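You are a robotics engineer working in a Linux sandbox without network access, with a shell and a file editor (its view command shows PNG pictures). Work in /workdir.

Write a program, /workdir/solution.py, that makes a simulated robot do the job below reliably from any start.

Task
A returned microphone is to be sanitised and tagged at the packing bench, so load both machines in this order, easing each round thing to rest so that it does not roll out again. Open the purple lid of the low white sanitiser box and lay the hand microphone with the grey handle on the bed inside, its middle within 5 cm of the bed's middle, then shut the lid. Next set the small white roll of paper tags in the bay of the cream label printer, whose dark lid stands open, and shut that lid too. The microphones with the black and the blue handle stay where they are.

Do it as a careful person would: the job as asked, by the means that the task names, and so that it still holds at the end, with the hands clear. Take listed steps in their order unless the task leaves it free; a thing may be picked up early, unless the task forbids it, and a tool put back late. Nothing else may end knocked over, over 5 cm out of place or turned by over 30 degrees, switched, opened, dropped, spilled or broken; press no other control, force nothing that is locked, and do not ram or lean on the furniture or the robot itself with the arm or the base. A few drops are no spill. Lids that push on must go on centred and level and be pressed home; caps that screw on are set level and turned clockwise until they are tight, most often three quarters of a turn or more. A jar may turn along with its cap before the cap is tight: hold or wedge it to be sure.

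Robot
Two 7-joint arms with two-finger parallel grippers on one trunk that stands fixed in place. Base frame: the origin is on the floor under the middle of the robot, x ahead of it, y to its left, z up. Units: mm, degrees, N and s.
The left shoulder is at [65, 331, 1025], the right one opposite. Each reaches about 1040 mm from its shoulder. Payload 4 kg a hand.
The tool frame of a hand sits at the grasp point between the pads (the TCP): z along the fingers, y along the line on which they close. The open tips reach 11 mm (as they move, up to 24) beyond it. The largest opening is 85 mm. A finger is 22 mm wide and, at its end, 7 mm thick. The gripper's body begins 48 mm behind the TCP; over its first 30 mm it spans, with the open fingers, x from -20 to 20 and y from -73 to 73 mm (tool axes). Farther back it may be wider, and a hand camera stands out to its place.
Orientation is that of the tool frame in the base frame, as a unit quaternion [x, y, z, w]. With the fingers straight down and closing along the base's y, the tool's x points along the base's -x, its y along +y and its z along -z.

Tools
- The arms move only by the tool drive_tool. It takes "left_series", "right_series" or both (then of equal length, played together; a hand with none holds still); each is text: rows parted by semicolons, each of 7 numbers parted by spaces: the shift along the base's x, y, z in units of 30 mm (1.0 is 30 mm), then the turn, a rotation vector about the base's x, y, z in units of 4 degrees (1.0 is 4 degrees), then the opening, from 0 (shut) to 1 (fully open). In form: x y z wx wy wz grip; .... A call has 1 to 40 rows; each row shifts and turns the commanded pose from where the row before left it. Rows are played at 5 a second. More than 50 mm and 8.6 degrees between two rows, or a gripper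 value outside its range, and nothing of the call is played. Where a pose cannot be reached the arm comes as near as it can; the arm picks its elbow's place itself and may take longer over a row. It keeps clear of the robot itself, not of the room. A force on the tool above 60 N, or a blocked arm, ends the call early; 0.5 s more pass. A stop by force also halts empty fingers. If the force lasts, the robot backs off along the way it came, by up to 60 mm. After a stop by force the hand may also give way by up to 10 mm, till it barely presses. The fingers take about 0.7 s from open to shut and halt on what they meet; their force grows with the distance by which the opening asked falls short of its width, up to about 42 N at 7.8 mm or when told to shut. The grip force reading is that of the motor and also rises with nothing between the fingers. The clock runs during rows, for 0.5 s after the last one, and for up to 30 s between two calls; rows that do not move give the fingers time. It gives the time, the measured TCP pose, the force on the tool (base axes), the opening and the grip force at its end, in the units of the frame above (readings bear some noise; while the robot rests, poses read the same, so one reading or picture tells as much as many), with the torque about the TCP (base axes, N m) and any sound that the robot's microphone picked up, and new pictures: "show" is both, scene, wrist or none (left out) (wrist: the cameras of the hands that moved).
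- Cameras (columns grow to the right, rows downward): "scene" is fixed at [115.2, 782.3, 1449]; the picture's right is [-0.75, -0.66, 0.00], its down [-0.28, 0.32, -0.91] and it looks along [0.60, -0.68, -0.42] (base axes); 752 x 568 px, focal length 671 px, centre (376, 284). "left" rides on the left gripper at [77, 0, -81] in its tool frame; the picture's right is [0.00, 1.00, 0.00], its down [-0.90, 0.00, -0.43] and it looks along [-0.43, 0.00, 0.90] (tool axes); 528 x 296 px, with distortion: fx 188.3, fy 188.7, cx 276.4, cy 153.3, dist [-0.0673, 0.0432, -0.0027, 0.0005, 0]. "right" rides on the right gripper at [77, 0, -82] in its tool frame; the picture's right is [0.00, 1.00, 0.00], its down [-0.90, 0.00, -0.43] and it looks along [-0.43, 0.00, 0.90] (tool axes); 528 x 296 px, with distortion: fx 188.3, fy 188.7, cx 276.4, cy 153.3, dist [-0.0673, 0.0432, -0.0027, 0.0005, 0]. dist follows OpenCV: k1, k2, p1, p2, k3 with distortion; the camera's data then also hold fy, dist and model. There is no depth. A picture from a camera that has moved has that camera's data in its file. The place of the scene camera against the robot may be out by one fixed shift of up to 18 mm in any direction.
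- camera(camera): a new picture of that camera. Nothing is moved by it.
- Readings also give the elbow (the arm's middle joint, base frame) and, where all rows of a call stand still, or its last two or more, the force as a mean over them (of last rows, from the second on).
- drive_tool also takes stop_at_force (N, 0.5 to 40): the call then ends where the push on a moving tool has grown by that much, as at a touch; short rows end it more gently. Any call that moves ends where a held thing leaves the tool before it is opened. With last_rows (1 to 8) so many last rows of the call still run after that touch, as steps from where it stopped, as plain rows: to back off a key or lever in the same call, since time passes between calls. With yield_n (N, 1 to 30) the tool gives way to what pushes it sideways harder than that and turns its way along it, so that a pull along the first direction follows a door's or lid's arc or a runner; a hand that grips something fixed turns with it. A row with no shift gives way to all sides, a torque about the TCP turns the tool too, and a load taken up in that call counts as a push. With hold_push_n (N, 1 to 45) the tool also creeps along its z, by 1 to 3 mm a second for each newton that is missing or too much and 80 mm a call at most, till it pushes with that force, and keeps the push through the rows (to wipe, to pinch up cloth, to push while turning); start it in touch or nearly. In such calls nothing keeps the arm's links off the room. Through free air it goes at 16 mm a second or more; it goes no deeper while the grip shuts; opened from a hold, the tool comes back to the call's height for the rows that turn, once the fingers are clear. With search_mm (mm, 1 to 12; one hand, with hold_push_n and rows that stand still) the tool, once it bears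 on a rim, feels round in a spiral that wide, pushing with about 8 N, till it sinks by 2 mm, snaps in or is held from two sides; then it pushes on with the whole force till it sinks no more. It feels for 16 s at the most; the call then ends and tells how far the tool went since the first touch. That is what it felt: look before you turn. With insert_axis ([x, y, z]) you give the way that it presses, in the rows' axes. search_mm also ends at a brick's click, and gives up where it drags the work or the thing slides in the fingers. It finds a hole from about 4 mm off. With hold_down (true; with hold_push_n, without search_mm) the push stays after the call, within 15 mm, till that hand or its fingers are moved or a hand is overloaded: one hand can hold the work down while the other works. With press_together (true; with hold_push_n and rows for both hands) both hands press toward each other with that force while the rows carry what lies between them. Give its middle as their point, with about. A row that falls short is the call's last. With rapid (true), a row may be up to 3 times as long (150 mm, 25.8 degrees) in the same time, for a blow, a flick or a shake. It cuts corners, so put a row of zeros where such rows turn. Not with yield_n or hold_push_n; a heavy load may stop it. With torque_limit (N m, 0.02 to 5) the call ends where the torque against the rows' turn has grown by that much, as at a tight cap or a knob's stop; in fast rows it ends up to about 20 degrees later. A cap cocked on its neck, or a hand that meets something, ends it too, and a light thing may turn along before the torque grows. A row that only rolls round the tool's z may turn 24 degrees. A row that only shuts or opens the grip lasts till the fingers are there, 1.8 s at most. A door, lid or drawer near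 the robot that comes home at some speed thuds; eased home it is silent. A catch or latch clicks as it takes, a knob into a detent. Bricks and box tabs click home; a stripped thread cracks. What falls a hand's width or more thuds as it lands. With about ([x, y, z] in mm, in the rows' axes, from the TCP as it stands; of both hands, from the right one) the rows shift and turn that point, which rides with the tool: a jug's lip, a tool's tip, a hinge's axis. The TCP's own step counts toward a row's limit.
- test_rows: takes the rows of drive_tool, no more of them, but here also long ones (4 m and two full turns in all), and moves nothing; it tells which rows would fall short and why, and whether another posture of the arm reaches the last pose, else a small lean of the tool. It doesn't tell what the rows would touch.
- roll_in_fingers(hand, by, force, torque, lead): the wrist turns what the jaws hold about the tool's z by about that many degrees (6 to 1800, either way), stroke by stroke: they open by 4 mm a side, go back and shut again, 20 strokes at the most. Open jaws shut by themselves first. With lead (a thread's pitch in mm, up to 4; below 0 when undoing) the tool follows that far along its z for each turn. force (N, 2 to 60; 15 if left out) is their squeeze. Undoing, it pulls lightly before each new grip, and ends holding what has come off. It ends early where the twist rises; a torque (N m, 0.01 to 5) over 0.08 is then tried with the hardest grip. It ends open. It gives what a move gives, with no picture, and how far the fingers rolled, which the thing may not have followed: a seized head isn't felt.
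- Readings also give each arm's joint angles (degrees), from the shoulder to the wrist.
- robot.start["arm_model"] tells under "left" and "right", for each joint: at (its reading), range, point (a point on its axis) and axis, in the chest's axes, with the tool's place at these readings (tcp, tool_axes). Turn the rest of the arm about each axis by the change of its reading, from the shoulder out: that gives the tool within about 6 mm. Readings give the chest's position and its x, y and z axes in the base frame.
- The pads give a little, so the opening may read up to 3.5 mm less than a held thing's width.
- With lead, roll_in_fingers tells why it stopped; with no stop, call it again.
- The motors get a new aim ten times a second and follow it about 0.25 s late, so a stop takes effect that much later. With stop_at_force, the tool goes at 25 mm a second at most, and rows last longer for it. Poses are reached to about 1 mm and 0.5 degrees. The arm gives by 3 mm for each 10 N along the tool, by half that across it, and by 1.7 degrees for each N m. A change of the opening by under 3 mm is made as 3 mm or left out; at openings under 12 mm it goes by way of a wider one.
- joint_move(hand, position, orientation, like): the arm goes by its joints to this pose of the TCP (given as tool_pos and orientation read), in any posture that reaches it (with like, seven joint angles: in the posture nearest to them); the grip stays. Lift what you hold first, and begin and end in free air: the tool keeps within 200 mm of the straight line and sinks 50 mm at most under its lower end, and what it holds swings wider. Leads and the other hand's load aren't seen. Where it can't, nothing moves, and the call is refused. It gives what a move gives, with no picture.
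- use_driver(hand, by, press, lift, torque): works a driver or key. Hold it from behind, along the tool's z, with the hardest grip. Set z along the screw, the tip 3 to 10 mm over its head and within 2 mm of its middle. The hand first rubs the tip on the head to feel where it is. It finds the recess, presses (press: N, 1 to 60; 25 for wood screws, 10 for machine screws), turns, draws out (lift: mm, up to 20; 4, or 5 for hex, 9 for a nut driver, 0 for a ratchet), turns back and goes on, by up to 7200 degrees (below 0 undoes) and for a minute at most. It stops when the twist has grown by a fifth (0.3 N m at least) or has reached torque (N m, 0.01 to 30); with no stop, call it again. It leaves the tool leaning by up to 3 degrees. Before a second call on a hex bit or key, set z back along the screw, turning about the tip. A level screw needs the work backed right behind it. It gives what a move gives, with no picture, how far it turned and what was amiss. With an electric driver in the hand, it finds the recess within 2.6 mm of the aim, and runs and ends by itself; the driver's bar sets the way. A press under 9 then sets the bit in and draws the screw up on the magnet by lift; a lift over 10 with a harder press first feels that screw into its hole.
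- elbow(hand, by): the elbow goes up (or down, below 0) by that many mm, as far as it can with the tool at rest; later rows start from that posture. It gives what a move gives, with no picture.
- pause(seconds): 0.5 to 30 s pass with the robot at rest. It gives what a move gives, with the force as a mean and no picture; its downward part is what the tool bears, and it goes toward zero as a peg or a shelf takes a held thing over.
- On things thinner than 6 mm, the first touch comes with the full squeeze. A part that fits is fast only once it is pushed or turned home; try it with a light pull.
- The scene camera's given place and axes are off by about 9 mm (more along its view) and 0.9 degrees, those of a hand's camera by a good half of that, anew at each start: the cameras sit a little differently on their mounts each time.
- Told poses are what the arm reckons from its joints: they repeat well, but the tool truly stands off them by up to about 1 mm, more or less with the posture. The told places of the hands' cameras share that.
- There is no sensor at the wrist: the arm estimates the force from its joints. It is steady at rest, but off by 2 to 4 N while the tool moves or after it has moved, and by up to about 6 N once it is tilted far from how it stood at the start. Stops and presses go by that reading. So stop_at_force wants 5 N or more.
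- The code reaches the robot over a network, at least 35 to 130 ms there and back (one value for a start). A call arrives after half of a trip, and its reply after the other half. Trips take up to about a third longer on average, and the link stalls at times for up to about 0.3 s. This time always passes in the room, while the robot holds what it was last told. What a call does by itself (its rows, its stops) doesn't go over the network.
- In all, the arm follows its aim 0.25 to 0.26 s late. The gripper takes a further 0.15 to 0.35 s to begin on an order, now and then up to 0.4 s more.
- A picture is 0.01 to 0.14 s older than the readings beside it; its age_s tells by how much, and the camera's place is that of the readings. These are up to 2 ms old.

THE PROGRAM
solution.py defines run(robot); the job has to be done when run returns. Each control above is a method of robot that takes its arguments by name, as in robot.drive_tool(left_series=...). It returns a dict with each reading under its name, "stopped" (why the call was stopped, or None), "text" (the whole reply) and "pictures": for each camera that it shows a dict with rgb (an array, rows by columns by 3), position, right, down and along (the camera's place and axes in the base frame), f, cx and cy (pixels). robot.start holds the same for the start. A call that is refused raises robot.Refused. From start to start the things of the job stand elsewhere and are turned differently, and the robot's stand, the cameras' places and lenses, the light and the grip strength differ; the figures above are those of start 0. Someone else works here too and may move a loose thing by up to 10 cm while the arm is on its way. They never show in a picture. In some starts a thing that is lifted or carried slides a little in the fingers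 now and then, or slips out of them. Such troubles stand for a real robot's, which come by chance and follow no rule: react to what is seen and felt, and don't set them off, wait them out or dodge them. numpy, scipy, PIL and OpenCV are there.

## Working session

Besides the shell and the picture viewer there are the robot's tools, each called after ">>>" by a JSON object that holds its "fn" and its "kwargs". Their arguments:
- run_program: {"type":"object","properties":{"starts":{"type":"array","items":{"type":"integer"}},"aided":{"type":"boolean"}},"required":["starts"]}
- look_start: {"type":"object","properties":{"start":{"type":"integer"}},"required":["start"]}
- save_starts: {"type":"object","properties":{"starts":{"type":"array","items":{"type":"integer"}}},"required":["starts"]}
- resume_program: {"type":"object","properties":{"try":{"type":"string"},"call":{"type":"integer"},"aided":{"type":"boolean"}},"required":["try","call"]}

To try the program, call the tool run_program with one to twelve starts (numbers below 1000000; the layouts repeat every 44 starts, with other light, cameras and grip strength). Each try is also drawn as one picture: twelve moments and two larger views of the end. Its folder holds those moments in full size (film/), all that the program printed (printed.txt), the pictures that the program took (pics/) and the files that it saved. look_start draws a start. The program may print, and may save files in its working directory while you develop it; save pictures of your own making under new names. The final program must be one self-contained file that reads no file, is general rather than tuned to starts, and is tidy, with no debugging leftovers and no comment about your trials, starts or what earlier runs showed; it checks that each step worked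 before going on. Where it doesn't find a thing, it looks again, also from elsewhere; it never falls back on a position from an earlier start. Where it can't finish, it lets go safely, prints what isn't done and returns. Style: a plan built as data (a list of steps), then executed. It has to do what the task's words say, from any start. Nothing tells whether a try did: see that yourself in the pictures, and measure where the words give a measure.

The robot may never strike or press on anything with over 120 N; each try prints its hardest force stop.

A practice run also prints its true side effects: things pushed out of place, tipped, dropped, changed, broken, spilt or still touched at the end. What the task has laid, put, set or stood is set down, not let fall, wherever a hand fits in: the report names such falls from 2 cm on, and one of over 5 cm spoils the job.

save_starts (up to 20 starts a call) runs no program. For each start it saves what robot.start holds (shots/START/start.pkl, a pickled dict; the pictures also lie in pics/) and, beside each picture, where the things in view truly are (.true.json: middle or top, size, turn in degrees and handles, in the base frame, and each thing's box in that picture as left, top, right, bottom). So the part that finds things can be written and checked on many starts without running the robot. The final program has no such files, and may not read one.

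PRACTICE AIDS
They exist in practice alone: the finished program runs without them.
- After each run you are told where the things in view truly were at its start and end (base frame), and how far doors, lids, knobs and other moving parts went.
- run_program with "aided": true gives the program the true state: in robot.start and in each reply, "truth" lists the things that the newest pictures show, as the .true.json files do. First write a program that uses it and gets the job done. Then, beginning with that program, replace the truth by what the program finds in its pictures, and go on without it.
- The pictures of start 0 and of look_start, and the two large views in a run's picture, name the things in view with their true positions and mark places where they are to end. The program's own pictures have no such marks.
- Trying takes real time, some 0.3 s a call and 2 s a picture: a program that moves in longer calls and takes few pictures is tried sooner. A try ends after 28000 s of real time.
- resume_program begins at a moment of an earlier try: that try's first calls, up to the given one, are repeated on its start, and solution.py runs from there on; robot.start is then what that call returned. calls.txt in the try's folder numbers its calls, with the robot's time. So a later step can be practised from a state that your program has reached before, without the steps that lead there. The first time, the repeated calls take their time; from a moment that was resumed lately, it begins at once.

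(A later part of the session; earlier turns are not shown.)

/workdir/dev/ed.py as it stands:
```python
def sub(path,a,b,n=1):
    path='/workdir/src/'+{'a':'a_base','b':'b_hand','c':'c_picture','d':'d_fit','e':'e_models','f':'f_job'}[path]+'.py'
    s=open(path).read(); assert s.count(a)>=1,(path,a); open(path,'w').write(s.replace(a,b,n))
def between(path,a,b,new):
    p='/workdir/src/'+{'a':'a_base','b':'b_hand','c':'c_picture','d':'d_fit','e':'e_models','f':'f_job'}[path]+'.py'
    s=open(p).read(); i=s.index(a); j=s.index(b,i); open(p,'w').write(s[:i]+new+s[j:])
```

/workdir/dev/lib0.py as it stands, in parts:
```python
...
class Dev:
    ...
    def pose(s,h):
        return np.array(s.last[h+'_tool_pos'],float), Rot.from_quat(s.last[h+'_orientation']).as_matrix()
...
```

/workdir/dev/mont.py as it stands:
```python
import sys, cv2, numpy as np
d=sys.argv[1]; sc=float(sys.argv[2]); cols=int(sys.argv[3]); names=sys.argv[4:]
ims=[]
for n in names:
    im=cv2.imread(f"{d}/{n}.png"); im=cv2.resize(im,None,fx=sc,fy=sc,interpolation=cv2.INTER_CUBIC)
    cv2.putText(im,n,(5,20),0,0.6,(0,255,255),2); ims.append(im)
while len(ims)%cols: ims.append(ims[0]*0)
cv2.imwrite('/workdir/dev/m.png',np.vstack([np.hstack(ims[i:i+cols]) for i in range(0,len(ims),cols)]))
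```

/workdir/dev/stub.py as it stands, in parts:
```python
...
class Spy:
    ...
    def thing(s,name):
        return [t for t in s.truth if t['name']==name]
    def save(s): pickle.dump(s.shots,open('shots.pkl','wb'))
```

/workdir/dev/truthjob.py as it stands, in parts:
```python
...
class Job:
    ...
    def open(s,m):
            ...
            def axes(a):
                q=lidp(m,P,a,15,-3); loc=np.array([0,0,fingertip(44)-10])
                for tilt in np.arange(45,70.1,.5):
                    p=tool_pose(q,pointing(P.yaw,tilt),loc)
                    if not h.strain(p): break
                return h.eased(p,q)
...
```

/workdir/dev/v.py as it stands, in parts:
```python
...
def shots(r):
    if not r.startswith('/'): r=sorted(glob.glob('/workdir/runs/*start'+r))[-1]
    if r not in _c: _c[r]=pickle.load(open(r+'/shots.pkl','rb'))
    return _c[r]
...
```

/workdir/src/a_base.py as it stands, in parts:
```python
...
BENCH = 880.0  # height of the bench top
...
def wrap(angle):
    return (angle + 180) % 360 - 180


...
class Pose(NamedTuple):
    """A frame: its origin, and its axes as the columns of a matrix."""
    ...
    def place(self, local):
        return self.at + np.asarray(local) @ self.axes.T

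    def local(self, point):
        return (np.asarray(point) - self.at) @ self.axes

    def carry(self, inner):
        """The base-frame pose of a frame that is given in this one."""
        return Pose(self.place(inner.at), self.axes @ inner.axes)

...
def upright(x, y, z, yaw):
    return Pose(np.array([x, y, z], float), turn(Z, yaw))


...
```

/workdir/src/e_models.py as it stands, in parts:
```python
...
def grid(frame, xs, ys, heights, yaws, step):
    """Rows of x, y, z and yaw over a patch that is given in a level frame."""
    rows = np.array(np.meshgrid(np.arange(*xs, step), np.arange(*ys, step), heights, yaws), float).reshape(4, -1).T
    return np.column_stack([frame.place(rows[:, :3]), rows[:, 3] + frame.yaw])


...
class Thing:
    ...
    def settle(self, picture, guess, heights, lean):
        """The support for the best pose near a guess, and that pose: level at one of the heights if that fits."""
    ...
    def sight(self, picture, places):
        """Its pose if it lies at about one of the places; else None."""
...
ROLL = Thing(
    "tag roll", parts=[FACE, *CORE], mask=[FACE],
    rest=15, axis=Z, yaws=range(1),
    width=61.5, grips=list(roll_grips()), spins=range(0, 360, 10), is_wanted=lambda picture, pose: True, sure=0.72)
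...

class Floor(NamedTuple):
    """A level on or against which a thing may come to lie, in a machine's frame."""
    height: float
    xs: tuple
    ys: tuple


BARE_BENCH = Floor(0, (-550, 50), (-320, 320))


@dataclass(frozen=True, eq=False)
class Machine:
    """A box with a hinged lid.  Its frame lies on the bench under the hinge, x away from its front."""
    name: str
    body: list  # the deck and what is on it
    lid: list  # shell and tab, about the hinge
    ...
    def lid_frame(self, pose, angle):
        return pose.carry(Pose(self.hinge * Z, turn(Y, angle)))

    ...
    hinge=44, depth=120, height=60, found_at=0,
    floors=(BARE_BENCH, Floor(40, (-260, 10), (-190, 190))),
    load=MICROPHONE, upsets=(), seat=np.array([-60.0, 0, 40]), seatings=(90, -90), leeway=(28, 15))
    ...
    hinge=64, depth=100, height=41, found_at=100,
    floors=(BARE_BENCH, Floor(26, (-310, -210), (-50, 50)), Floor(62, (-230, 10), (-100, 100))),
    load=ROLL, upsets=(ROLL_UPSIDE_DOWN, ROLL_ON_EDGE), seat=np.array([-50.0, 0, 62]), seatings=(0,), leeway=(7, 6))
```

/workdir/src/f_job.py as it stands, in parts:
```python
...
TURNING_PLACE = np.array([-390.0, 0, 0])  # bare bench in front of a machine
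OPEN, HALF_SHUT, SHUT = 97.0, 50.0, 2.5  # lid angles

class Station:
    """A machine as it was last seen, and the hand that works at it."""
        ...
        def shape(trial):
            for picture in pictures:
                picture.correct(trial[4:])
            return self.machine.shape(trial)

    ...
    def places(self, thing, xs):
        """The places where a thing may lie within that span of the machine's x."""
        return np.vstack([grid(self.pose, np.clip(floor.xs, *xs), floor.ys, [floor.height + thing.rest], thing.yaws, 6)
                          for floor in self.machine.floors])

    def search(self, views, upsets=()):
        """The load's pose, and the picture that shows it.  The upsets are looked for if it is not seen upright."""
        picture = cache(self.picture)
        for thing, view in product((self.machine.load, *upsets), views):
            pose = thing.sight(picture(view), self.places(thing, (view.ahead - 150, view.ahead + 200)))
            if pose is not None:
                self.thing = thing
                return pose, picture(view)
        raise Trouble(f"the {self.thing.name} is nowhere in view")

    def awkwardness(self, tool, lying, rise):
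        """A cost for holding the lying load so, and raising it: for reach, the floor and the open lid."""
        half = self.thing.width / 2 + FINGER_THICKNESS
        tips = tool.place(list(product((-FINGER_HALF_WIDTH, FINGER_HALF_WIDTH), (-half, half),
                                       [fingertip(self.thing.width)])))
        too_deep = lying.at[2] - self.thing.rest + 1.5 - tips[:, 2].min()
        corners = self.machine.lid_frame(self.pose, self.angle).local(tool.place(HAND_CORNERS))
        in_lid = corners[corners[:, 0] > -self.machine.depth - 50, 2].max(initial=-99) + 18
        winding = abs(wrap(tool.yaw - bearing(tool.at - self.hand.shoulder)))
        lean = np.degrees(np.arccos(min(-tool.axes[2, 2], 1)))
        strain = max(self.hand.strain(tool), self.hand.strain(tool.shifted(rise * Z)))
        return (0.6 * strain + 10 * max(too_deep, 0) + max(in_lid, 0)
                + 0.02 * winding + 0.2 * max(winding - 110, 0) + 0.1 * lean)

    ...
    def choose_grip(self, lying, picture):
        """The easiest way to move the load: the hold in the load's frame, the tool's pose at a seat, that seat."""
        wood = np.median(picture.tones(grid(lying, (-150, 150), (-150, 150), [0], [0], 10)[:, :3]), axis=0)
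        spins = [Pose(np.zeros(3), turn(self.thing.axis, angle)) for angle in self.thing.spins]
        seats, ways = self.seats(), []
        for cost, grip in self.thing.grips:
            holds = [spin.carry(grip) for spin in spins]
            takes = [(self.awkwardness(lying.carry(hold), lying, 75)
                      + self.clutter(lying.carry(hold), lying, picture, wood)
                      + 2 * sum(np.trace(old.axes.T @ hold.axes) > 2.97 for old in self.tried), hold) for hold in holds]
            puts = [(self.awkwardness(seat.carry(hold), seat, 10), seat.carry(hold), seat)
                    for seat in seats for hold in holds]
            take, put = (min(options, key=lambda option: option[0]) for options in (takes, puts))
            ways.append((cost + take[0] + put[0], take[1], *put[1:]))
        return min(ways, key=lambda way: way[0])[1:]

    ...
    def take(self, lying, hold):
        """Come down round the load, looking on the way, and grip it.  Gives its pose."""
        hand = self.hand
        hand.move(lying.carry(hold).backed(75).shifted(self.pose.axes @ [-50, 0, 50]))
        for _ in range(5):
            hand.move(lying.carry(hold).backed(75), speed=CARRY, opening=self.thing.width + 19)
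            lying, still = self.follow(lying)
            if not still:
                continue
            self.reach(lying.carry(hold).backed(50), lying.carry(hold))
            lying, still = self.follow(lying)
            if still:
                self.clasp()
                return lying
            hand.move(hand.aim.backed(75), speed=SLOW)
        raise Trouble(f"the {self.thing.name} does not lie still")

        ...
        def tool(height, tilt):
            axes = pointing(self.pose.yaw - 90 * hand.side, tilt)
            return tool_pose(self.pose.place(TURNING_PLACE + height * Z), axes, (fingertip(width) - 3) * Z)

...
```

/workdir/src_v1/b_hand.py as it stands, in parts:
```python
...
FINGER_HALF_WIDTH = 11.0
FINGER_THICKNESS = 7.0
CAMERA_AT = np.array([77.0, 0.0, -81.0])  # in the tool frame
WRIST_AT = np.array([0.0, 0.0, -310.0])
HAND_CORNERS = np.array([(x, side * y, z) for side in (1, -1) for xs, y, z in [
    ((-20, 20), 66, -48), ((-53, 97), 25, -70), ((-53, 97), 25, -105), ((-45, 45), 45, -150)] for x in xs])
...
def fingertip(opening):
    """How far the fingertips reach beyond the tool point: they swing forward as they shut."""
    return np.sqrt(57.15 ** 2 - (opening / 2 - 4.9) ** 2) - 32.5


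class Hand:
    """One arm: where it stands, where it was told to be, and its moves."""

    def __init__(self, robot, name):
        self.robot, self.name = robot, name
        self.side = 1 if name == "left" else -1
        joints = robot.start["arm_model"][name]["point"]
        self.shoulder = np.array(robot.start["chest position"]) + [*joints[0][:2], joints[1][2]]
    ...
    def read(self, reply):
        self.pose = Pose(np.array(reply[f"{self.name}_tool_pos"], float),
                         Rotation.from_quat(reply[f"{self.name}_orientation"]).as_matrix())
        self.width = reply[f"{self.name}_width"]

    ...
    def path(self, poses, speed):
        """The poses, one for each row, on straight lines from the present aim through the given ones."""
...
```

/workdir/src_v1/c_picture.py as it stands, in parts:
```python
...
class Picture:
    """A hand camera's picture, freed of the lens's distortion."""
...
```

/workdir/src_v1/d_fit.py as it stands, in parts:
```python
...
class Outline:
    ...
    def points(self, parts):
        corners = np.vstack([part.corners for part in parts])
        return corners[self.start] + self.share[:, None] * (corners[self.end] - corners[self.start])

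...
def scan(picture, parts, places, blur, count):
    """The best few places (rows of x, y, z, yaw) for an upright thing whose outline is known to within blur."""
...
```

View /workdir/dev/m.png

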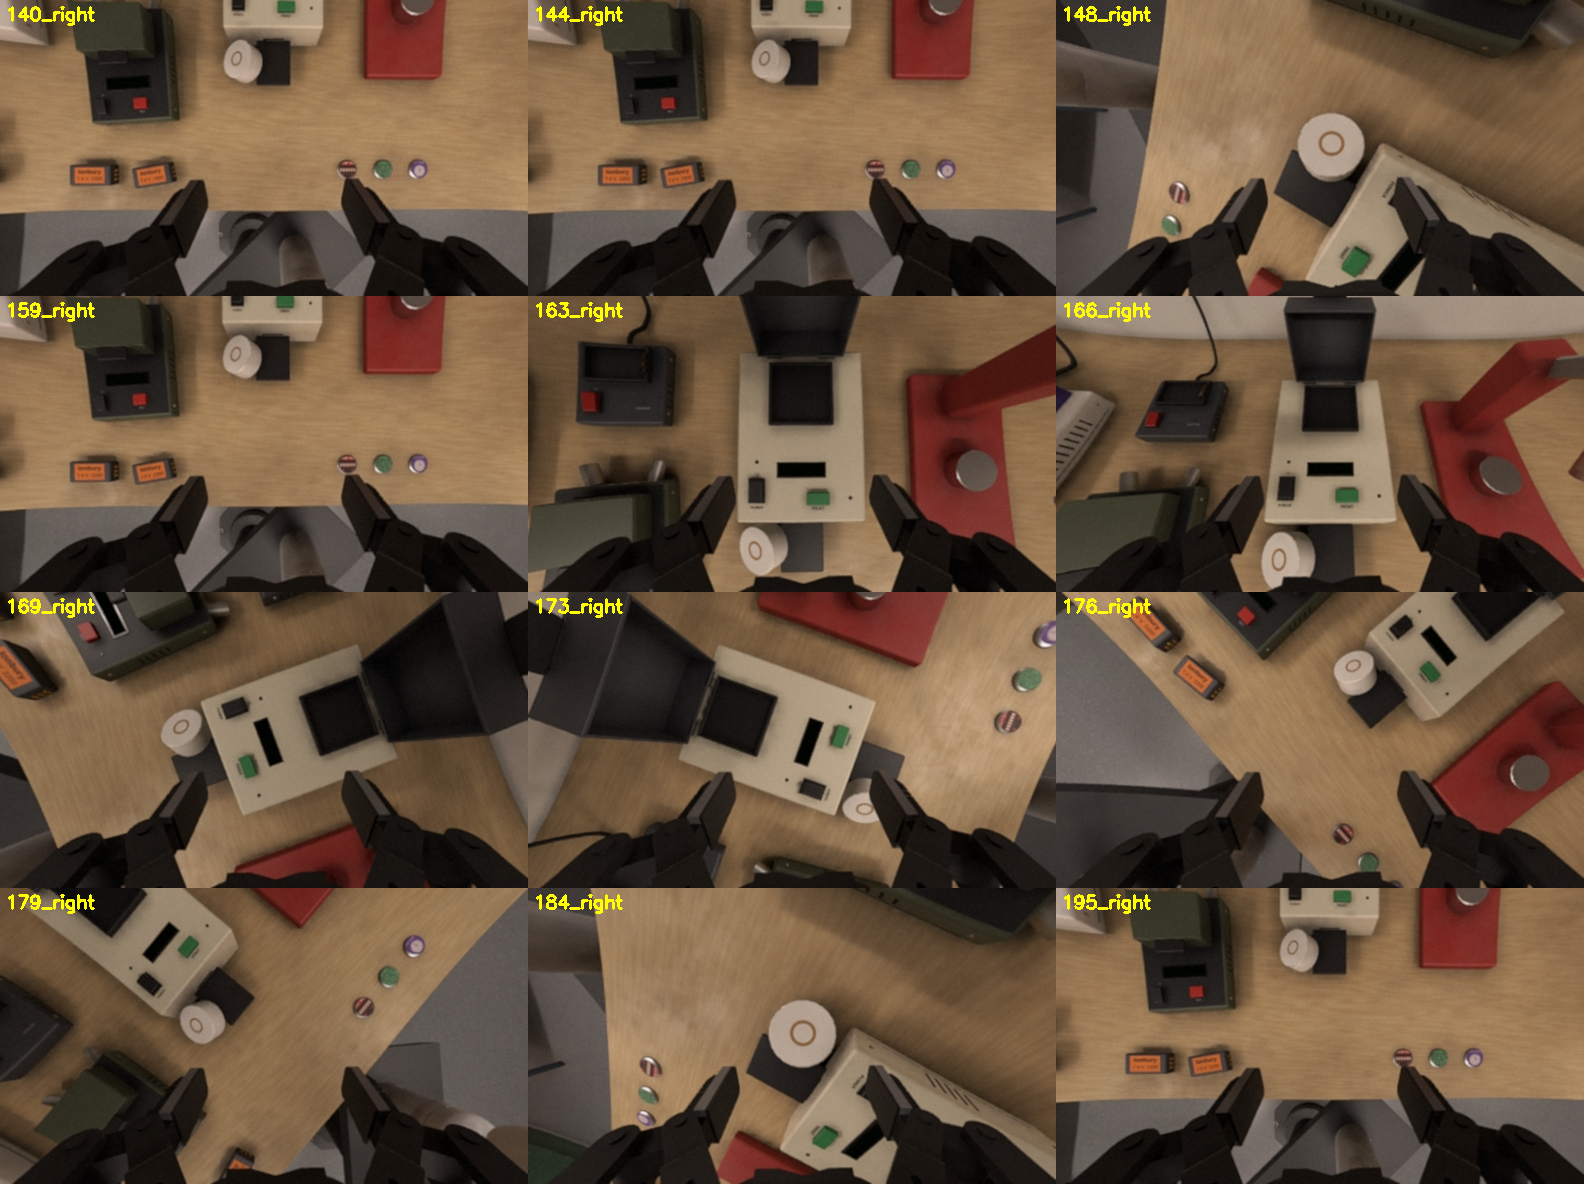

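```bash
cd /workdir; cat dev/build.sh dev/resume.py dev/inject.py dev/spy.py dev/check.py dev/ed.py; cat src/c_picture.py src/d_fit.py
```

```text
cd /workdir; cat src/[a-f]_*.py > solution.py; [ "$1" = final ] || cat dev/spy.py >> solution.py; python -m py_compile solution.py; wc -l solution.py

# ================= dev resume
_run=run
def run(robot):
    if 'arm_model' not in robot.start: robot.start['arm_model']={'left':{'point':[[65,331,0],[0,0,0]]},'right':{'point':[[65,-331,0],[0,0,0]]}}
    PLAN[:]=PLAN[FIRST:]
    _run(robot)


# ================= dev fault injection
_move=Hand.move
DONE=set()
def move(self,*poses,speed=FAST,**k):
    st=STATE.get('st')
    if self.taken_at is not None and speed==CARRY and len(poses)==2 and st.machine.name not in DONE:
        DONE.add(st.machine.name)
        rng=np.random.default_rng(int(self.robot.start['pictures']['scene']['rgb'].sum())+len(DONE))
        x=rng.uniform(*ZONE[st.machine.name])
        steps=self.path(poses,speed)
        n=max(1,next((i for i,p in enumerate(steps) if st.pose.local(p.at)[0]>x),len(steps)-1))
        steps=steps[:n+1]
        for first in range(0,len(steps)-1,40): self.call(self.robot.drive_tool,**self.series(steps[first:first+41]))
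        self.aim=steps[-1]; _move(self,Pose(self.aim.at+(x-st.pose.local(self.aim.at)[0])*st.pose.axes[:,0],self.aim.axes))
        self.taken_at=None; _move(self,self.aim,opening=self.width+15)
        raise Slip('INJECTED at %s'%I(st.pose.local(self.aim.at)))
    return _move(self,*poses,speed=speed,**k)
Hand.move=move
ZONE={'sanitiser':(-235,-90),'printer':(-250,-75)}


# ================= dev harness
import pickle, sys, time, traceback, inspect
np.set_printoptions(precision=1,suppress=True,linewidth=200)
I=lambda v:' '.join('%.0f'%x for x in v)
F=lambda v:' '.join('%.1f'%x for x in v)
G=lambda v:' '.join('%.2f'%x for x in v)
class Spy:
    def __init__(s, robot):
        s.r=robot; s.start=robot.start; s.Refused=robot.Refused; s.shots=[]; s.truth=robot.start.get('truth') or []; s.last=robot.start; s.n=0; s.hands={}
    def __getattr__(s,name):
        f=getattr(s.r,name)
        def call(**kw):
            s.n+=1; tag='.'.join([x.function for x in inspect.stack(0)[1:] if x.function not in('picture','look_at','move','call','<listcomp>','wrapped')][::-1][-3:]).replace('run.','').replace('real_','')
            tag=tag.split('<module>.')[-1]
            try: r=f(**kw)
            except s.r.Refused as e: print(f'#{s.n}',name,'REFUSED',e); raise
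            if name=='pause' and not r['stopped'] and not r.get('heard'): s.last=r
            elif name=='camera':
                s.truth=r.get('truth') or []
                c=kw['camera']; d=dict(r['pictures'][c]); d.update(cam=c,tag=tag,truth=r.get('truth'),call=s.n,machine=STATE.get('m'),mount=HANDS[c].mount.copy(),station=STATE.get('st') and (STATE['st'].pose and (STATE['st'].pose.at,STATE['st'].pose.yaw,STATE['st'].angle)))
                d.update(tcp=np.array(s.last[c+'_tool_pos']),quat=np.array(s.last[c+'_orientation']),width=s.last[c+'_width'])
                s.shots.append(d); print(f'#{s.n} pic {len(s.shots)-1} {c} {tag}')
            elif 't' in r:
                s.last=r; h=kw.get('hand') or ('left' if 'left_series' in kw else 'right')
                ex={k:v for k,v in r.items() if not k.startswith(('left_','right_','chest','left j','right j','stopped')) and k not in('t','text','truth','pictures')}
                print(f"#{s.n} t{r['t']:.0f} {h[0]}{name[0]} {tag} p {F(r[h+'_tool_pos'])} F {I(r[h+'_contact_force'])} w {r[h+'_width']} {r[h+'_gripper_force']:.0f} j {I(r[h+'_joint angles'])} el {I(r[h+'_elbow'])}",(r['stopped'] or '')[:75],ex or '')
            return r
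        return call
STATE={}; HANDS={}
def hook(cls,name,after):
    f=getattr(cls,name)
    def wrapped(self,*a,**k):
        t=time.process_time(); r=f(self,*a,**k); after(self,r,time.process_time()-t,*a); return r
    setattr(cls,name,wrapped)
def terr(thing,pose):
    ts=[t for t in STATE['spy'].truth if t['name']==('tag roll' if thing.name=='tag roll' else 'hand microphone')]
    if pose is None: return 'None true '+str([(t['centre'],t['yaw'],t['tilt']) for t in ts])
    s=f"at {F(pose.at)} yaw {pose.yaw:.0f} tilt {np.degrees(np.arccos(min(1,pose.axes[2,2]))):.0f}"
    if ts:
        t=min(ts,key=lambda t:np.linalg.norm(pose.at-t['centre'])); s+=f" ERR {F((pose.at-t['centre'])@turn(Z,pose.yaw))} yaw {wrap(pose.yaw-t['yaw']) if thing is MICROPHONE else 0:.0f} true tilt {t['tilt']}"
    return s
def merr(m,v):
    ts=[t for t in STATE['spy'].truth if t['name']==('microphone sanitiser lid' if m is SANITISER else 'label printer lid')]
    s=F(v[:4])
    if ts: t=ts[0]; s+=' ERR '+F(np.array(v[:4])-[*t['pivot'][:2],np.degrees(np.arctan2(-t['axis'][0],t['axis'][1])),t['now']])
    return s
hook(Hand,'__init__',lambda s,r,t,*a:HANDS.__setitem__(s.name,s))
hook(Machine,'spot',lambda s,r,t,*a:print(f'   spot {s.name} {r[0]:.2f} {merr(s,r[1])} cpu {t:.1f}'))
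hook(Machine,'measure',lambda s,r,t,*a:print(f'   measure {s.name} {r[0]:.2f} {merr(s,r[1])} cpu {t:.1f}'))
def _note(s,r,t,v):
    STATE['st']=s; STATE['m']=s.machine.name
    if len(v)>4: print('   calibrated',merr(s.machine,v),'mount',G(v[4:]))
hook(Station,'note',_note)
hook(Thing,'settle',lambda s,r,t,*a:STATE.setdefault('c',[]).append(r))
def tonesof(picture,pose):
    handle, head = (picture.tones(pose.place(list(product(np.linspace(*span, 6), ys, [z])))) for span, ys, z in [((-60, 20), range(-6, 7, 3), 8), ((46, 66), range(-10, 11, 5), 17)])
    if min(len(handle),len(head))<10: return 'hidden'
    c=handle-np.median(head,0); return f'q{np.quantile(c[:,0],.2):.2f} h{np.median(c[:,1]):.2f}'
def _sight(s,r,t,p,*a):
    c=sorted(STATE.pop('c'),key=lambda e:-e[0].mean()); seen=[]; txt=[]
    for sh,q in c:
        if all(np.linalg.norm(q.at-o.at)+abs(wrap(q.yaw-o.yaw))>15 for o in seen): seen.append(q); txt.append(f"{sh.mean():.2f}({I(q.at)})"+(tonesof(p,q) if s is MICROPHONE else ''))
    print(f'   sight {terr(s,r)} T{len(s.tumbles)} cpu {t:.1f} | '+' '.join(txt[:4]))
hook(Thing,'sight',_sight)
hook(Thing,'follow',lambda s,r,t,p,g,*a:print(f"   follow {G((c:=STATE.pop('c')[-1])[0])} moved {np.linalg.norm(c[1].at-g.at):.1f} {terr(s,r)}"))
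def _grip(s,r,t,lying,p):
    hold,rel,seat=r; g=lying.carry(hold); L=lambda q:np.degrees(np.arccos(min(1,-q.axes[2,2])))
    print(f'   grip hold {F(hold.at)} take lean {L(g):.0f} hd {wrap(g.yaw-s.pose.yaw):.0f} cost {s.awkwardness(g,lying,75):.1f} put lean {L(rel):.0f} hd {wrap(rel.yaw-s.pose.yaw):.0f} cost {s.awkwardness(rel,seat,10):.1f} cpu {t:.1f}')
hook(Station,'choose_grip',_grip)
real_run=run
def run(robot):
    out=sys.stdout; sys.stdout=f=open('log.txt','w'); r=STATE['spy']=Spy(robot)
    try: real_run(r)
    except Exception: traceback.print_exc(file=f); print('CRASH')
    finally:
        pickle.dump(r.shots,open('shots.pkl','wb')); f.close(); sys.stdout=out
        print(''.join(l[:170] for l in open('log.txt') if l.startswith(('Could','Not done','Both','CRASH'))))
# independent look at unaided tries: the loads against the true bed / bay places
from v import *
import json
from PIL import Image
STANDS={'A':((880,410),(900,-130),0),'B':((880,460),(900,-80),0),'C':((912,-332),(545,-728),-45),'D':((877,-368),(509,-764),-45),'E':((368,877),(764,509),45)}
def stand(n):
    n%=44
    for k,l in dict(B=(6,12,13,19,22,28,31,37,38),C=(3,25,34,36),D=(4,17,20,29,32,42),E=(5,8)).items():
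        if n in l: return STANDS[k]
    return STANDS['A']
def load(f):
    d=json.load(open(f[:-3]+'json')); d['rgb']=np.array(Image.open(f).convert('RGB'))
    R=np.array([d['right'],d['down'],d['along']]).T; T=R@np.array([[0,1,0],[-.9026,0,-.4305],[-.4305,0,.9026]])
    return Picture(d,Pose(np.array(d['position'])-T@CAMERA_AT,T),85,np.zeros(6))
ims=[]
for r in sorted(glob.glob('/workdir/runs/'+sys.argv[1]+'*')):
    n=int(r.split('start')[-1]); bed,bay,yaw=stand(n)
    P=[load(f) for f in sorted(glob.glob(r+'/pics/*.png')) if '000_' not in f]
    row=[]; txt=[]
    for T,xy,z,yaws,dist in (MICROPHONE,bed,40,(90,-90),50),(ROLL,bay,62,(0,),36):
        c=np.array([*xy,BENCH+z+T.rest]); F=upright(*xy,BENCH,yaw)
        aimed=[p for p in P if np.linalg.norm(np.cross(unit(F.place([-55,0,55])-p.eye.at),p.eye.axes[:,2]))<.07]
        pl=grid(F,(-60,61),(-60,61),[z+T.rest],T.yaws,6); seen=[]
        for p in aimed[-5:]:
            q=T.sight(p,pl)
            if q is not None: seen.append((p,q))
        p,q=seen[-1]; txt.append(f"{T.name} {np.linalg.norm((q.at-c)[:2]):.0f} mm off (view {aimed.index(p)-len(aimed)})")
        for p in seen[0][0],aimed[-1]:
            im=img(p,1); a=np.radians(np.arange(0,360,10)); dots(im,p.pixels(c+dist*np.c_[np.cos(a),np.sin(a),0*a]),1)
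            u,v=p.pixels(c).astype(int); im=np.pad(im,((200,200),(200,200),(0,0)))[200+v-60:200+v+60,200+u-100:200+u+100].copy()
            cv2.putText(im,str(n),(2,12),0,.4,(255,255,0),1); row.append(im)
    print(n,*txt,sep='; '); ims+=row
mont(ims,8,'m.png')
def sub(path,a,b,n=1):
    path='/workdir/src/'+{'a':'a_base','b':'b_hand','c':'c_picture','d':'d_fit','e':'e_models','f':'f_job'}[path]+'.py'
    s=open(path).read(); assert s.count(a)>=1,(path,a); open(path,'w').write(s.replace(a,b,n))
def between(path,a,b,new):
    p='/workdir/src/'+{'a':'a_base','b':'b_hand','c':'c_picture','d':'d_fit','e':'e_models','f':'f_job'}[path]+'.py'
    s=open(p).read(); i=s.index(a); j=s.index(b,i); open(p,'w').write(s[:i]+new+s[j:])


# ------------------------------------------------------------------ pictures

TONES = np.array([[1, 1, 1], [8, 0, -8], [-4, 8, -4]]).T / 6  # from red, green, blue to brightness and two hues


class Picture:
    """A hand camera's picture, freed of the lens's distortion."""

    def __init__(self, shot, tool, opening, mount):
        self.lens = np.array([[shot["f"], 0, shot["cx"]], [0, shot["fy"], shot["cy"]], [0, 0, 1]])
        self.told = Pose(np.array(shot["position"], float),
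                         np.array([shot["right"], shot["down"], shot["along"]], float).T)
        self.tool = tool
        self.correct(mount)
        rgb = np.asarray(shot["rgb"], np.float32)
        maps = cv2.initUndistortRectifyMap(self.lens, np.array(shot["dist"], float), None, self.lens,
                                           rgb.shape[1::-1], cv2.CV_32FC1)
        self.rgb = cv2.remap(rgb, *maps, cv2.INTER_CUBIC, borderMode=cv2.BORDER_REPLICATE).clip(0, 255)
        self.rgb = cv2.GaussianBlur(self.rgb, (0, 0), 0.6) + 12
        hidden = 1 - cv2.remap(np.ones(rgb.shape[:2], np.uint8), *maps, cv2.INTER_NEAREST)
        for outline in self.fingers(opening):
            cv2.fillConvexPoly(hidden, cv2.convexHull(outline.round().astype(np.int32)), 1)
        self.rgb[hidden > 0] = np.nan

    def fingers(self, opening):
        """The pixels of the corners of the blocks that the two fingers fill."""
        half, tip = opening / 2, fingertip(opening)
        sections = [(12, half - 1, half + 8, tip + 1), (13, half - 1, half + 13, tip - 34),
                    (15, half - 1, half + 32, tip - 44), (20, half / 2, 62, -60)]
        for side, block in product((1, -1), zip(sections, sections[1:])):
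            corners = [[x, side * y, z] for wide, *ys, z in block for x in (-wide, wide) for y in ys]
            yield self.pixels(self.tool.place(corners))

    def correct(self, mount):
        """Allow for the way the camera truly sits: a shift and a turn in its own axes."""
        self.eye = self.told.carry(Pose(mount[:3], turn(mount[3:], 1)))

    def pixels(self, points):
        seen = self.eye.local(points) @ self.lens.T
        return seen[..., :2] / np.maximum(seen[..., 2:], 1.0)

    def shows(self, points):
        pixels = self.pixels(points)
        return ((pixels > 0) & (pixels < self.rgb.shape[1::-1])).all(axis=-1)

    def scale(self, point):
        """Pixels to the millimetre at that point."""
        return self.lens[0, 0] / np.linalg.norm(point - self.eye.at)

    def colours(self, pixels):
        """The colours at these pixels; NaN outside the picture and behind the fingers."""
        grid = np.asarray(pixels, np.float32).reshape(len(pixels), -1, 2)
        found = cv2.remap(self.rgb, grid, None, cv2.INTER_LINEAR, borderValue=(np.nan,) * 3)
        return found.reshape(*pixels.shape[:-1], 3)

    def tones(self, points):
        """Brightness and hues at those of the points that can be seen."""
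        tones = np.log(self.colours(self.pixels(np.asarray(points)))) @ TONES
        return tones[~np.isnan(tones[:, 0])]


# ------------------------------------------------- finding shapes in pictures

def contrast(change, step):
    """How much a change of colour counts as an edge.  step weighs red, green, blue and a change of any kind."""
    return (change * step[..., :3]).sum(axis=-1) + step[..., 3] * np.linalg.norm(change @ TONES, axis=-1)


class Part(NamedTuple):
    """A convex piece of a thing.  In a list of parts, later ones hide earlier ones."""
    corners: np.ndarray
    step: np.ndarray  # how red, green and blue change from the part to what is around it

    def posed(self, pose):
        return Part(pose.place(self.corners), self.step)


def block(xs, ys, zs, step):
    return Part(np.array(list(product(xs, ys, zs)), float), np.array(step))


def turned(profile, step):
    """A round part about the z axis, from pairs of height and radius."""
    angles = np.radians(np.arange(0, 360, 15))
    corners = [[r * np.cos(a), r * np.sin(a), z] for z, r in profile for a in angles]
    return Part(np.array(corners), np.array(step))


class Outline:
    """Points spread along the visible outlines of parts, as a projection shows them."""

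    def __init__(self, parts, project, spacing):
        flats = [project(part.corners).astype(np.float32) for part in parts]
        hulls = [cv2.convexHull(flat, returnPoints=False)[:, 0] for flat in flats]
        rows, first = [], 0
        for index, (flat, hull) in enumerate(zip(flats, hulls)):
            sides = flat[np.roll(hull, -1)] - flat[hull]
            lengths = np.linalg.norm(sides, axis=1)
            ends = np.cumsum(lengths)
            count = int(np.clip(ends[-1] / spacing, 12, 60))
            for way in (np.arange(count) + 0.5) * ends[-1] / count:
                k = np.searchsorted(ends, way)
                share = 1 - (ends[k] - way) / lengths[k]
                point = (flat[hull[k]] + share * sides[k]).tolist()
                if all(cv2.pointPolygonTest(over[rim], point, True) < -spacing / 3
                       for over, rim in zip(flats[index + 1:], hulls[index + 1:])):
                    rows.append((index, first + hull[k], first + hull[(k + 1) % len(hull)], share,
                                 sides[k] @ [[0, -1], [1, 0]] / lengths[k]))
            first += len(flat)
        self.part, self.start, self.end, self.share, self.outward = map(np.array, zip(*rows))
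        self.step = np.array([part.step for part in parts])[self.part]

    def points(self, parts):
        corners = np.vstack([part.corners for part in parts])
        return corners[self.start] + self.share[:, None] * (corners[self.end] - corners[self.start])

    def edges(self, picture, parts, reach):
        """For each point: its pixel, how far outward the best edge lies, and that edge's strength."""
        pixels = picture.pixels(self.points(parts))
        offsets = np.arange(-reach - 1.5, reach + 1.6, 0.5)
        line = pixels[:, None] + offsets[:, None] * self.outward[:, None]
        aside = self.outward[:, None, ::-1] * [1, -1]
        colours = sum(picture.colours(line + k * aside) for k in (-1, 0, 1))
        colours /= colours[:, len(offsets) // 2 - 4:len(offsets) // 2 + 5].mean(axis=1, keepdims=True)
        slope = contrast(colours[:, 4:] - colours[:, :-4], self.step[:, None])
        before, here, after, offsets = slope[:, :-2], slope[:, 1:-1], slope[:, 2:], offsets[3:-3]
        peaks = np.where((here > before) & (here >= after) & (here > 0), here, 0)
        best = np.argmax(np.sqrt(peaks) * np.exp(-(offsets / reach) ** 2 / 1.5), axis=1)
        before, here, after, peak = (a[np.arange(len(best)), best] for a in (before, here, after, peaks))
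        fine = np.where(peak > 0, (after - before) / np.maximum(2 * here - before - after, 1e-6) / 4, 0)
        return pixels, offsets[best] + fine, np.where(np.isnan(colours[:, len(offsets) // 2, 0]), np.nan, peak)


def scan(picture, parts, places, blur, count):
    """The best few places (rows of x, y, z, yaw) for an upright thing whose outline is known to within blur."""
    outline = Outline(parts, lambda p: p[:, :2] * (1 + p[:, 2:] / 2000), 2.5 * blur)
    across = np.pad(outline.outward, ((0, 0), (0, 1))) * blur
    pairs = outline.points(parts)[:, None] + np.stack([-across, across], axis=1)
    places, scores = places[picture.shows(places[:, :3])], []
    for some in np.array_split(places, len(places) // 4000 + 1):
        axes = Rotation.from_euler("z", some[:, 3:], degrees=True).as_matrix()
        points = some[:, None, :3] + pairs.reshape(-1, 3) @ axes.transpose(0, 2, 1)
        colours = np.log(picture.colours(picture.pixels(points)))
        inside, outside = colours[:, ::2], colours[:, 1::2]
        edged = np.tanh(contrast(outside - inside, outline.step) / 0.25)
        patchy = np.tanh(np.linalg.norm(np.diff(inside, axis=1) @ TONES, axis=-1) / 0.25)
        edged[:, 1:] -= patchy * outline.step[1:, 3]
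        scores.append(np.nan_to_num(edged).mean(axis=1))
    scores, found = np.concatenate(scores), []
    for _ in range(count):
        found.append(places[np.argmax(scores)])
        scores[(np.abs(places - found[-1]) < [4 * blur, 4 * blur, 15, 90]).all(axis=1)] = -1
    return found


def fit(shape, values, spread, pictures, reaches):
    """Adjust the values till the outline of shape(values) lies on the pictures' edges.

    spread says how far each value may be off.
    """
    guess, values = np.array(values, float), np.array(values, float)
    for reach in reaches:
        parts, matches = shape(values), []
        for picture in pictures:
            outline = Outline(parts, picture.pixels, 4)
            pixels, offsets, strength = outline.edges(picture, parts, reach)
            strength = np.nan_to_num(strength)
            matches.append((picture, outline, pixels + offsets[:, None] * outline.outward,
                            strength / (strength + 0.08)))

        def misses(trial):
            moved = shape(trial)
            gaps = np.concatenate([weight * ((picture.pixels(outline.points(moved)) - edges) * outline.outward).sum(1)
                                   for picture, outline, edges, weight in matches])
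            soft = np.sign(gaps) * np.sqrt(np.log1p((gaps * 4 / reach) ** 2))
            return np.append(soft, (trial - guess) / spread)

        values = least_squares(misses, values, method="lm", x_scale=spread, max_nfev=8 * (len(values) + 1)).x
    return values


def support(parts, picture):
    """For each part, the share of its visible outline that lies on an edge (0 if little of it shows)."""
    outline = Outline(parts, picture.pixels, 4)
    leeway = max(1.2, 1.6 * picture.scale(parts[0].corners.mean(axis=0)))
    _, offsets, strength = outline.edges(picture, parts, np.ceil(leeway) + 1)
    good, seen = (np.abs(offsets) < leeway) & (strength > 0.05 * (1 + outline.step[:, 3])), ~np.isnan(strength)
    return np.bincount(outline.part, good, len(parts)) / np.maximum(np.bincount(outline.part, seen, len(parts)), 8)
```

```bash
cd /workdir; rm -rf src_v2; cp -r src src_v2; cat dev/v.py; cat > dev/lean.py <<'EOF'
from v import *
import json
from PIL import Image
def load(f):
    d=json.load(open(f[:-3]+'json')); d['rgb']=np.array(Image.open(f).convert('RGB'))
    R=np.array([d['right'],d['down'],d['along']]).T; T=R@np.array([[0,1,0],[-.9026,0,-.4305],[-.4305,0,.9026]])
    return Picture(d,Pose(np.array(d['position'])-T@CAMERA_AT,T),85,np.zeros(6))
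F=upright(545,-728,BENCH,-45).carry(upright(50,0,0,0))
true=np.array([440,-548,909.])
print(F.local(true))
for n in '140 144 148 159 163 166 169 173 176 179 184 195'.split():
    p=load(f'/workdir/runs/022_start2060/pics/{n}_right.png')
    pl=np.vstack([grid(F,(-330,-200),(-100,100),[h+15],[0],6) for h in (0,26)])
    out=[]
    for x,y,z,yaw in scan(p,ROLL.mask,pl,6,16):
        sh,q=ROLL.settle(p,upright(x,y,z,yaw),[z],lean=15)
        out.append((sh.mean(),sh,F.local(q.at),F.axes.T@q.axes[:,2]))
    o=max(out,key=lambda e:e[0]); print(n,np.round(o[1],2),np.round(o[2]),np.round(o[3],2))
EOF
cd dev; python lean.py
```

```text
import sys,pickle,glob,time,os
sys.path.insert(0,'/workdir/dev')
from mont import mont
for f in sorted(glob.glob('/workdir/src/[a-f]_*.py')): exec(compile(open(f).read(),f,'exec'))
np.set_printoptions(precision=1,suppress=True,linewidth=160)
RUNS=sorted(glob.glob('/workdir/runs/009*'))+['/workdir/runs/008_start3','/workdir/runs/008_start6']
_c={}
def shots(r):
    if not r.startswith('/'): r=sorted(glob.glob('/workdir/runs/*start'+r))[-1]
    if r not in _c: _c[r]=pickle.load(open(r+'/shots.pkl','rb'))
    return _c[r]
def pic(d,mount=np.zeros(6)):
    p=Picture(d,Pose(d['tcp'],Rotation.from_quat(d['quat']).as_matrix()),d['width'],mount); p.d=d; return p
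def img(p,sc=2,raw=False):
    im=np.nan_to_num(p.rgb-12,nan=0).clip(0,255).astype(np.uint8)
    im[np.isnan(p.rgb[...,0])]=(0,60,60)
    return cv2.resize(im,None,fx=sc,fy=sc,interpolation=cv2.INTER_CUBIC)
def dots(im,px,sc=2,col=(0,255,0),r=1):
    for u,v in px:
        if np.isfinite(u+v) and abs(u)+abs(v)<1e4: cv2.circle(im,(int((u+.5)*sc*8-4),int((v+.5)*sc*8-4)),r*8,col,-1,cv2.LINE_AA,3)
def true_machine(S,name,i=None):
    order=S if i is None else [S[k] for k in sorted(range(len(S)),key=lambda k:abs(k-i))]
    for d in order:
        for t in d['truth'] or []:
            if t['name']==name: return upright(*t['pivot'][:2],BENCH,np.degrees(np.arctan2(-t['axis'][0],t['axis'][1]))),t['now']
SL,PL='microphone sanitiser lid','label printer lid'
MOUNTS=pickle.load(open('/workdir/dev/mounts.pkl','rb'))
def cpic(r,d):
    if not r.startswith('/'): r=sorted(glob.glob('/workdir/runs/*start'+r))[-1]
    return pic(d,MOUNTS.get((r,d["cam"]),np.zeros(6)))
def true_mics(S,d):
    P,_=true_machine(S,SL); out={}
    for t in d['truth'] or []:
        if t['name']=='hand microphone':
            l=P.local(t['centre']); k='blue' if np.hypot(l[0]+450,l[1]-21)<8 else 'black' if np.hypot(l[0]+380,l[1]-31)<8 else 'grey'
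            out[k]=upright(*t['centre'],t['yaw'])
    return out
def true_roll(d):
    for t in d['truth'] or []:
        if t['name']=='tag roll': return np.array(t['centre']),t['tilt']
def ortho(p,P,xs,ys,sc):
    g=np.stack(np.meshgrid(np.arange(*xs,1/sc),np.arange(*ys,1/sc),[0.]),-1)[:,:,0]
    return np.nan_to_num(p.colours(p.pixels(P.place(g)))-12).clip(0,255).astype(np.uint8)
def overlay(p,parts,sc=2):
    im=img(p,sc); o=Outline(parts,p.pixels,4); px,off,st=o.edges(p,parts,2); good=(abs(off)<1.2)&(st>.05)
    dots(im,px[good],sc,(0,255,0)); dots(im,px[~good],sc,(255,0,0)); return im
def npic(d): return pic(d,d['mount'])
def NEW(pat='01*'): return [r for r in sorted(glob.glob('/workdir/runs/'+pat)) if os.path.exists(r+'/shots.pkl')]
def station_values(d):
    at,yaw,angle=d['station']; return np.array([*at[:2],yaw,angle])Traceback (most recent call last):
  File "/workdir/dev/lean.py", line 1, in <module>
    from v import *
  File "/workdir/dev/v.py", line 3, in <module>
    from mont import mont
  File "/workdir/dev/mont.py", line 2, in <module>
    d=sys.argv[1]; sc=float(sys.argv[2]); cols=int(sys.argv[3]); names=sys.argv[4:]
      ~~~~~~~~^^^
IndexError: list index out of range
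```

```bash
cd /workdir/dev; mv mont.py pm.py; grep -n "mont(" *.py | head -5; cat > mont.py <<'EOF'
import numpy as np
from PIL import Image
def mont(ims,cols,path):
    ims=[np.asarray(i) for i in ims]; h=max(i.shape[0] for i in ims); w=max(i.shape[1] for i in ims)
    out=np.zeros((h*((len(ims)+cols-1)//cols),w*cols,3),np.uint8)
    for k,i in enumerate(ims): out[k//cols*h:k//cols*h+i.shape[0],k%cols*w:k%cols*w+i.shape[1]]=i[...,:3]
    Image.fromarray(out).save(path)
EOF
python lean.py
```

```text
check.py:33:mont(ims,8,'m.png')
geo2.py:23:print(np.median(R,0),np.std(R,0)); mont(ims[:9],5,'dev/m.png')
hand.py:23:mont(ims,3,'dev/m.png')
show.py:10:mont(ims,cols,'dev/m.png')
t1.py:10:mont(ims,3,'dev/m.png')
[-251.5   53.    29. ]
140 [0.7 1.  0.9] [-244.   59.   28.] [-0.   0.5  0.9]
144 [0.7 1.  0.8] [-244.   59.   29.] [-0.   0.5  0.9]
148 [0.9 1.  1. ] [-258.   58.   30.] [0.  0.5 0.8]
159 [0.8 1.  0.7] [-244.   58.   28.] [-0.   0.5  0.9]
163 [0.8 0.  0.1] [-234.   49.   41.] [ 0. -0.  1.]
166 [0.3 0.3 0.5] [-207.    2.   20.] [-0.1  0.   1. ]
169 [0.7 0.  0.2] [-243.   54.   41.] [ 0. -0.  1.]
173 [0.9 0.1 0. ] [-236.   40.   41.] [-0.  0.  1.]
176 [0.3 0.3 0.7] [-258.   13.   54.] [-0.  -0.1  1. ]
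179 [0.8 0.1 0. ] [-249.   47.   39.] [-0.3 -0.1  0.9]
184 [1. 1. 1.] [-258.   58.   29.] [0.  0.6 0.8]
195 [0.7 1.  0.8] [-243.   59.   27.] [-0.   0.5  0.9]
```

```bash
cd /workdir; python - <<'EOF'
exec(open('dev/ed.py').read())
sub('b','''    return np.sqrt(57.15 ** 2 - (opening / 2 - 4.9) ** 2) - 32.5
''','''    return np.sqrt(57.15 ** 2 - (opening / 2 - 4.9) ** 2) - 32.5


@cache
def hand_corners(*openings):
    """The outermost points of the gripper, with its fingers at each of these openings."""
    fingers = [(x * FINGER_HALF_WIDTH, y * (opening / 2 + FINGER_THICKNESS + back / 6), fingertip(opening) - back)
               for opening, x, y, back in product(openings, (1, -1), (1, -1), (0, 17, 34))]
    return np.array([*fingers, *BODY_CORNERS])
''')
sub('b','HAND_CORNERS = np','BODY_CORNERS = np')
between('e','class Floor(NamedTuple):','BARE_BENCH =','''class Floor(NamedTuple):
    """The bench, or the top of a block that stands on it, in a machine's frame."""
    height: float
    xs: tuple
    ys: tuple
    overhang: float = 0  # how far beyond its edges a thing that leans on it may lie

    def depth(self, points):
        """By how much the nearest of the points fails to keep clear of it."""
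        x, y, z = points.T
        inward = np.min([x - self.xs[0], self.xs[1] - x, y - self.ys[0], self.ys[1] - y], axis=0)
        return np.minimum(inward + 6, self.height + 1.5 - z).max(initial=0)


''')
sub('e','Floor(40, (-260, 10), (-190, 190))','Floor(40, (-210, 10), (-140, 140), 50)')
sub('e','Floor(26, (-310, -210), (-50, 50)), Floor(62, (-230, 10), (-100, 100))','Floor(26, (-290, -210), (-30, 30), 20), Floor(62, (-210, 10), (-80, 80), 20)')
between('f','        return np.vstack([grid(self.pose, np.clip(floor.xs','    def search(','''        return np.vstack([grid(self.pose, np.clip((floor.xs[0] - floor.overhang, floor.xs[1]), *xs),
                               (floor.ys[0] - floor.overhang, floor.ys[1] + floor.overhang),
                               [floor.height + thing.rest], thing.yaws, 6) for floor in self.machine.floors])

''')
between('f','    def awkwardness(','        in_lid =','''    def awkwardness(self, tool, rise):
        """A cost for taking hold of the load so, and raising it: for reach, the floors and the open lid."""
        corners = tool.place(hand_corners(self.thing.width, self.thing.width + SPARE))
        too_deep = max(floor.depth(self.pose.local(corners)) for floor in self.machine.floors)
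        corners = self.machine.lid_frame(self.pose, self.angle).local(tool.place(BODY_CORNERS))
''')
sub('f','10 * max(too_deep, 0)','10 * too_deep')
sub('f','self.awkwardness(lying.carry(hold), lying, 75)','self.awkwardness(lying.carry(hold), 75)')
sub('f','self.awkwardness(seat.carry(hold), seat, 10)','self.awkwardness(seat.carry(hold), 10)')
sub('f','width + 19','width + SPARE',9)
sub('f','OPEN, HALF_SHUT, SHUT =','SPARE = 19.0  # how much wider than a load the fingers open to come down round it\nOPEN, HALF_SHUT, SHUT =')
EOF
sed -i 's/s.awkwardness(g,lying,75)/s.awkwardness(g,75)/; s/s.awkwardness(rel,seat,10)/s.awkwardness(rel,10)/' dev/spy.py
grep -n "SPARE\|HAND_CORNERS\|BODY_CORNERS" src/*.py
cat > dev/cmpgrip.py <<'EOF'
import sys,glob,pickle,os,types
import numpy as np
def mod(d):
    g={}
    for f in sorted(glob.glob(f'/workdir/{d}/[a-f]_*.py')): exec(compile(open(f).read(),f,'exec'),g)
    return types.SimpleNamespace(**g)
sys.modules['builtins']
A,B=mod('src_v2'),mod('src')
def grip(M,d,kind,t):
    h=object.__new__(M.Hand); h.shoulder=np.array([65,331 if d['cam']=='left' else -331,1024.7])
    s=M.Station(M.SANITISER if kind=='m' else M.PRINTER,[h]); s.hand=h
    at,yaw,ang=d['station']; s.pose=M.upright(*at,yaw); s.angle=ang
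    p=M.Picture(d,M.Pose(d['tcp'],M.Rotation.from_quat(d['quat']).as_matrix()),d['width'],d['mount'])
    q=s.thing.sight(p,s.places(s.thing,(-550,-200)))
    if q is None: return None
    hold,rel,seat=s.choose_grip(q,p); g=q.carry(hold)
    L=lambda q:np.degrees(np.arccos(min(1,-q.axes[2,2])))
    return np.round([*hold.at,L(g),M.wrap(g.yaw-yaw),L(rel),M.wrap(rel.yaw-yaw)]).astype(int).tolist()
seen=set(); n=0
for r in sorted(glob.glob('/workdir/runs/01[5-9]*'),reverse=True)[int(sys.argv[1])::2]:
    if not os.path.exists(r+'/shots.pkl'): continue
    k=int(r.split('start')[-1])%44
    if k in seen: continue
    seen.add(k); S=pickle.load(open(r+'/shots.pkl','rb'))
    for kind,name in ('m','sanitiser'),('r','printer'):
        ds=[d for d in S if d['machine']==name and 'search' in d['tag']]
        if not ds: continue
        a,b=grip(A,ds[0],kind,0),grip(B,ds[0],kind,0); n+=1
        if a!=b: print(r[-14:],kind,a,b,flush=True)
print(n,'compared')
EOF
cd dev; (OMP_NUM_THREADS=1 python cmpgrip.py 0 & OMP_NUM_THREADS=1 python cmpgrip.py 1; wait)
```

```text
src/b_hand.py:10:BODY_CORNERS = np.array([(x, side * y, z) for side in (1, -1) for xs, y, z in [
src/b_hand.py:26:    return np.array([*fingers, *BODY_CORNERS])
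src/f_job.py:19:SPARE = 19.0  # how much wider than a load the fingers open to come down round it
src/f_job.py:194:        corners = tool.place(hand_corners(self.thing.width, self.thing.width + SPARE))
src/f_job.py:196:        corners = self.machine.lid_frame(self.pose, self.angle).local(tool.place(BODY_CORNERS))
src/f_job.py:253:            hand.move(lying.carry(hold).backed(75), speed=CARRY, opening=self.thing.width + SPARE)
src/f_job.py:310:        hand.move(tool(aloft, start).backed(50), opening=width + SPARE)
src/f_job.py:317:            hand.grip(width + SPARE)
s/015_start129 m [15, 0, 13, 0, -78, 28, 90] [15, 0, 15, 0, -78, 28, 90]
s/015_start128 m [15, 0, 13, 0, -83, 28, 90] [15, 0, 15, 0, -83, 28, 90]
s/015_start127 m [15, 0, 13, 0, 87, 28, 90] [15, 0, 15, 0, 87, 28, 90]
s/015_start126 m [15, 0, 13, 0, -85, 28, 90] [15, 0, 15, 0, -85, 28, 90]
s/015_start125 m [15, 0, 13, 0, -88, 28, 90] [15, 0, 15, 0, -88, 28, 90]
s/015_start124 m [11, 1, 12, 32, 90, 37, 102] [13, 1, 13, 24, 91, 31, 99]
s/015_start123 m [15, 0, 13, 0, 2, 28, 90] [15, 0, 15, 0, 2, 28, 90]
s/015_start122 m [11, -1, 12, 32, -5, 37, 102] [11, -1, 12, 32, -5, 35, 100]
12 compared
13 compared
```

```bash
cd /workdir; python - <<'EOF'
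exec(open('dev/ed.py').read())
between('f','    def awkwardness(','        too_deep =','''    def awkwardness(self, tool, rise, spare=0):
        """A cost for holding the load so, raising it and opening by spare: for reach, the floors and the open lid."""
        corners = tool.place(hand_corners(self.thing.width, self.thing.width + spare))
''')
sub('f','self.awkwardness(lying.carry(hold), 75)','self.awkwardness(lying.carry(hold), 75, SPARE)')
EOF
sed -i 's/s.awkwardness(g,75)/s.awkwardness(g,75,SPARE)/' dev/spy.py
cd dev; sed -i "s/01\[5-9\]\*/01[0-9]*/" cmpgrip.py; (OMP_NUM_THREADS=1 python cmpgrip.py 0 & OMP_NUM_THREADS=1 python cmpgrip.py 1; wait)
```

```text
40 compared
45 compared
```

```bash
cd /workdir; sh dev/build.sh; cat dev/resume.py >> solution.py; echo "FIRST=6" >> solution.py
```

```text
1145 solution.py
```

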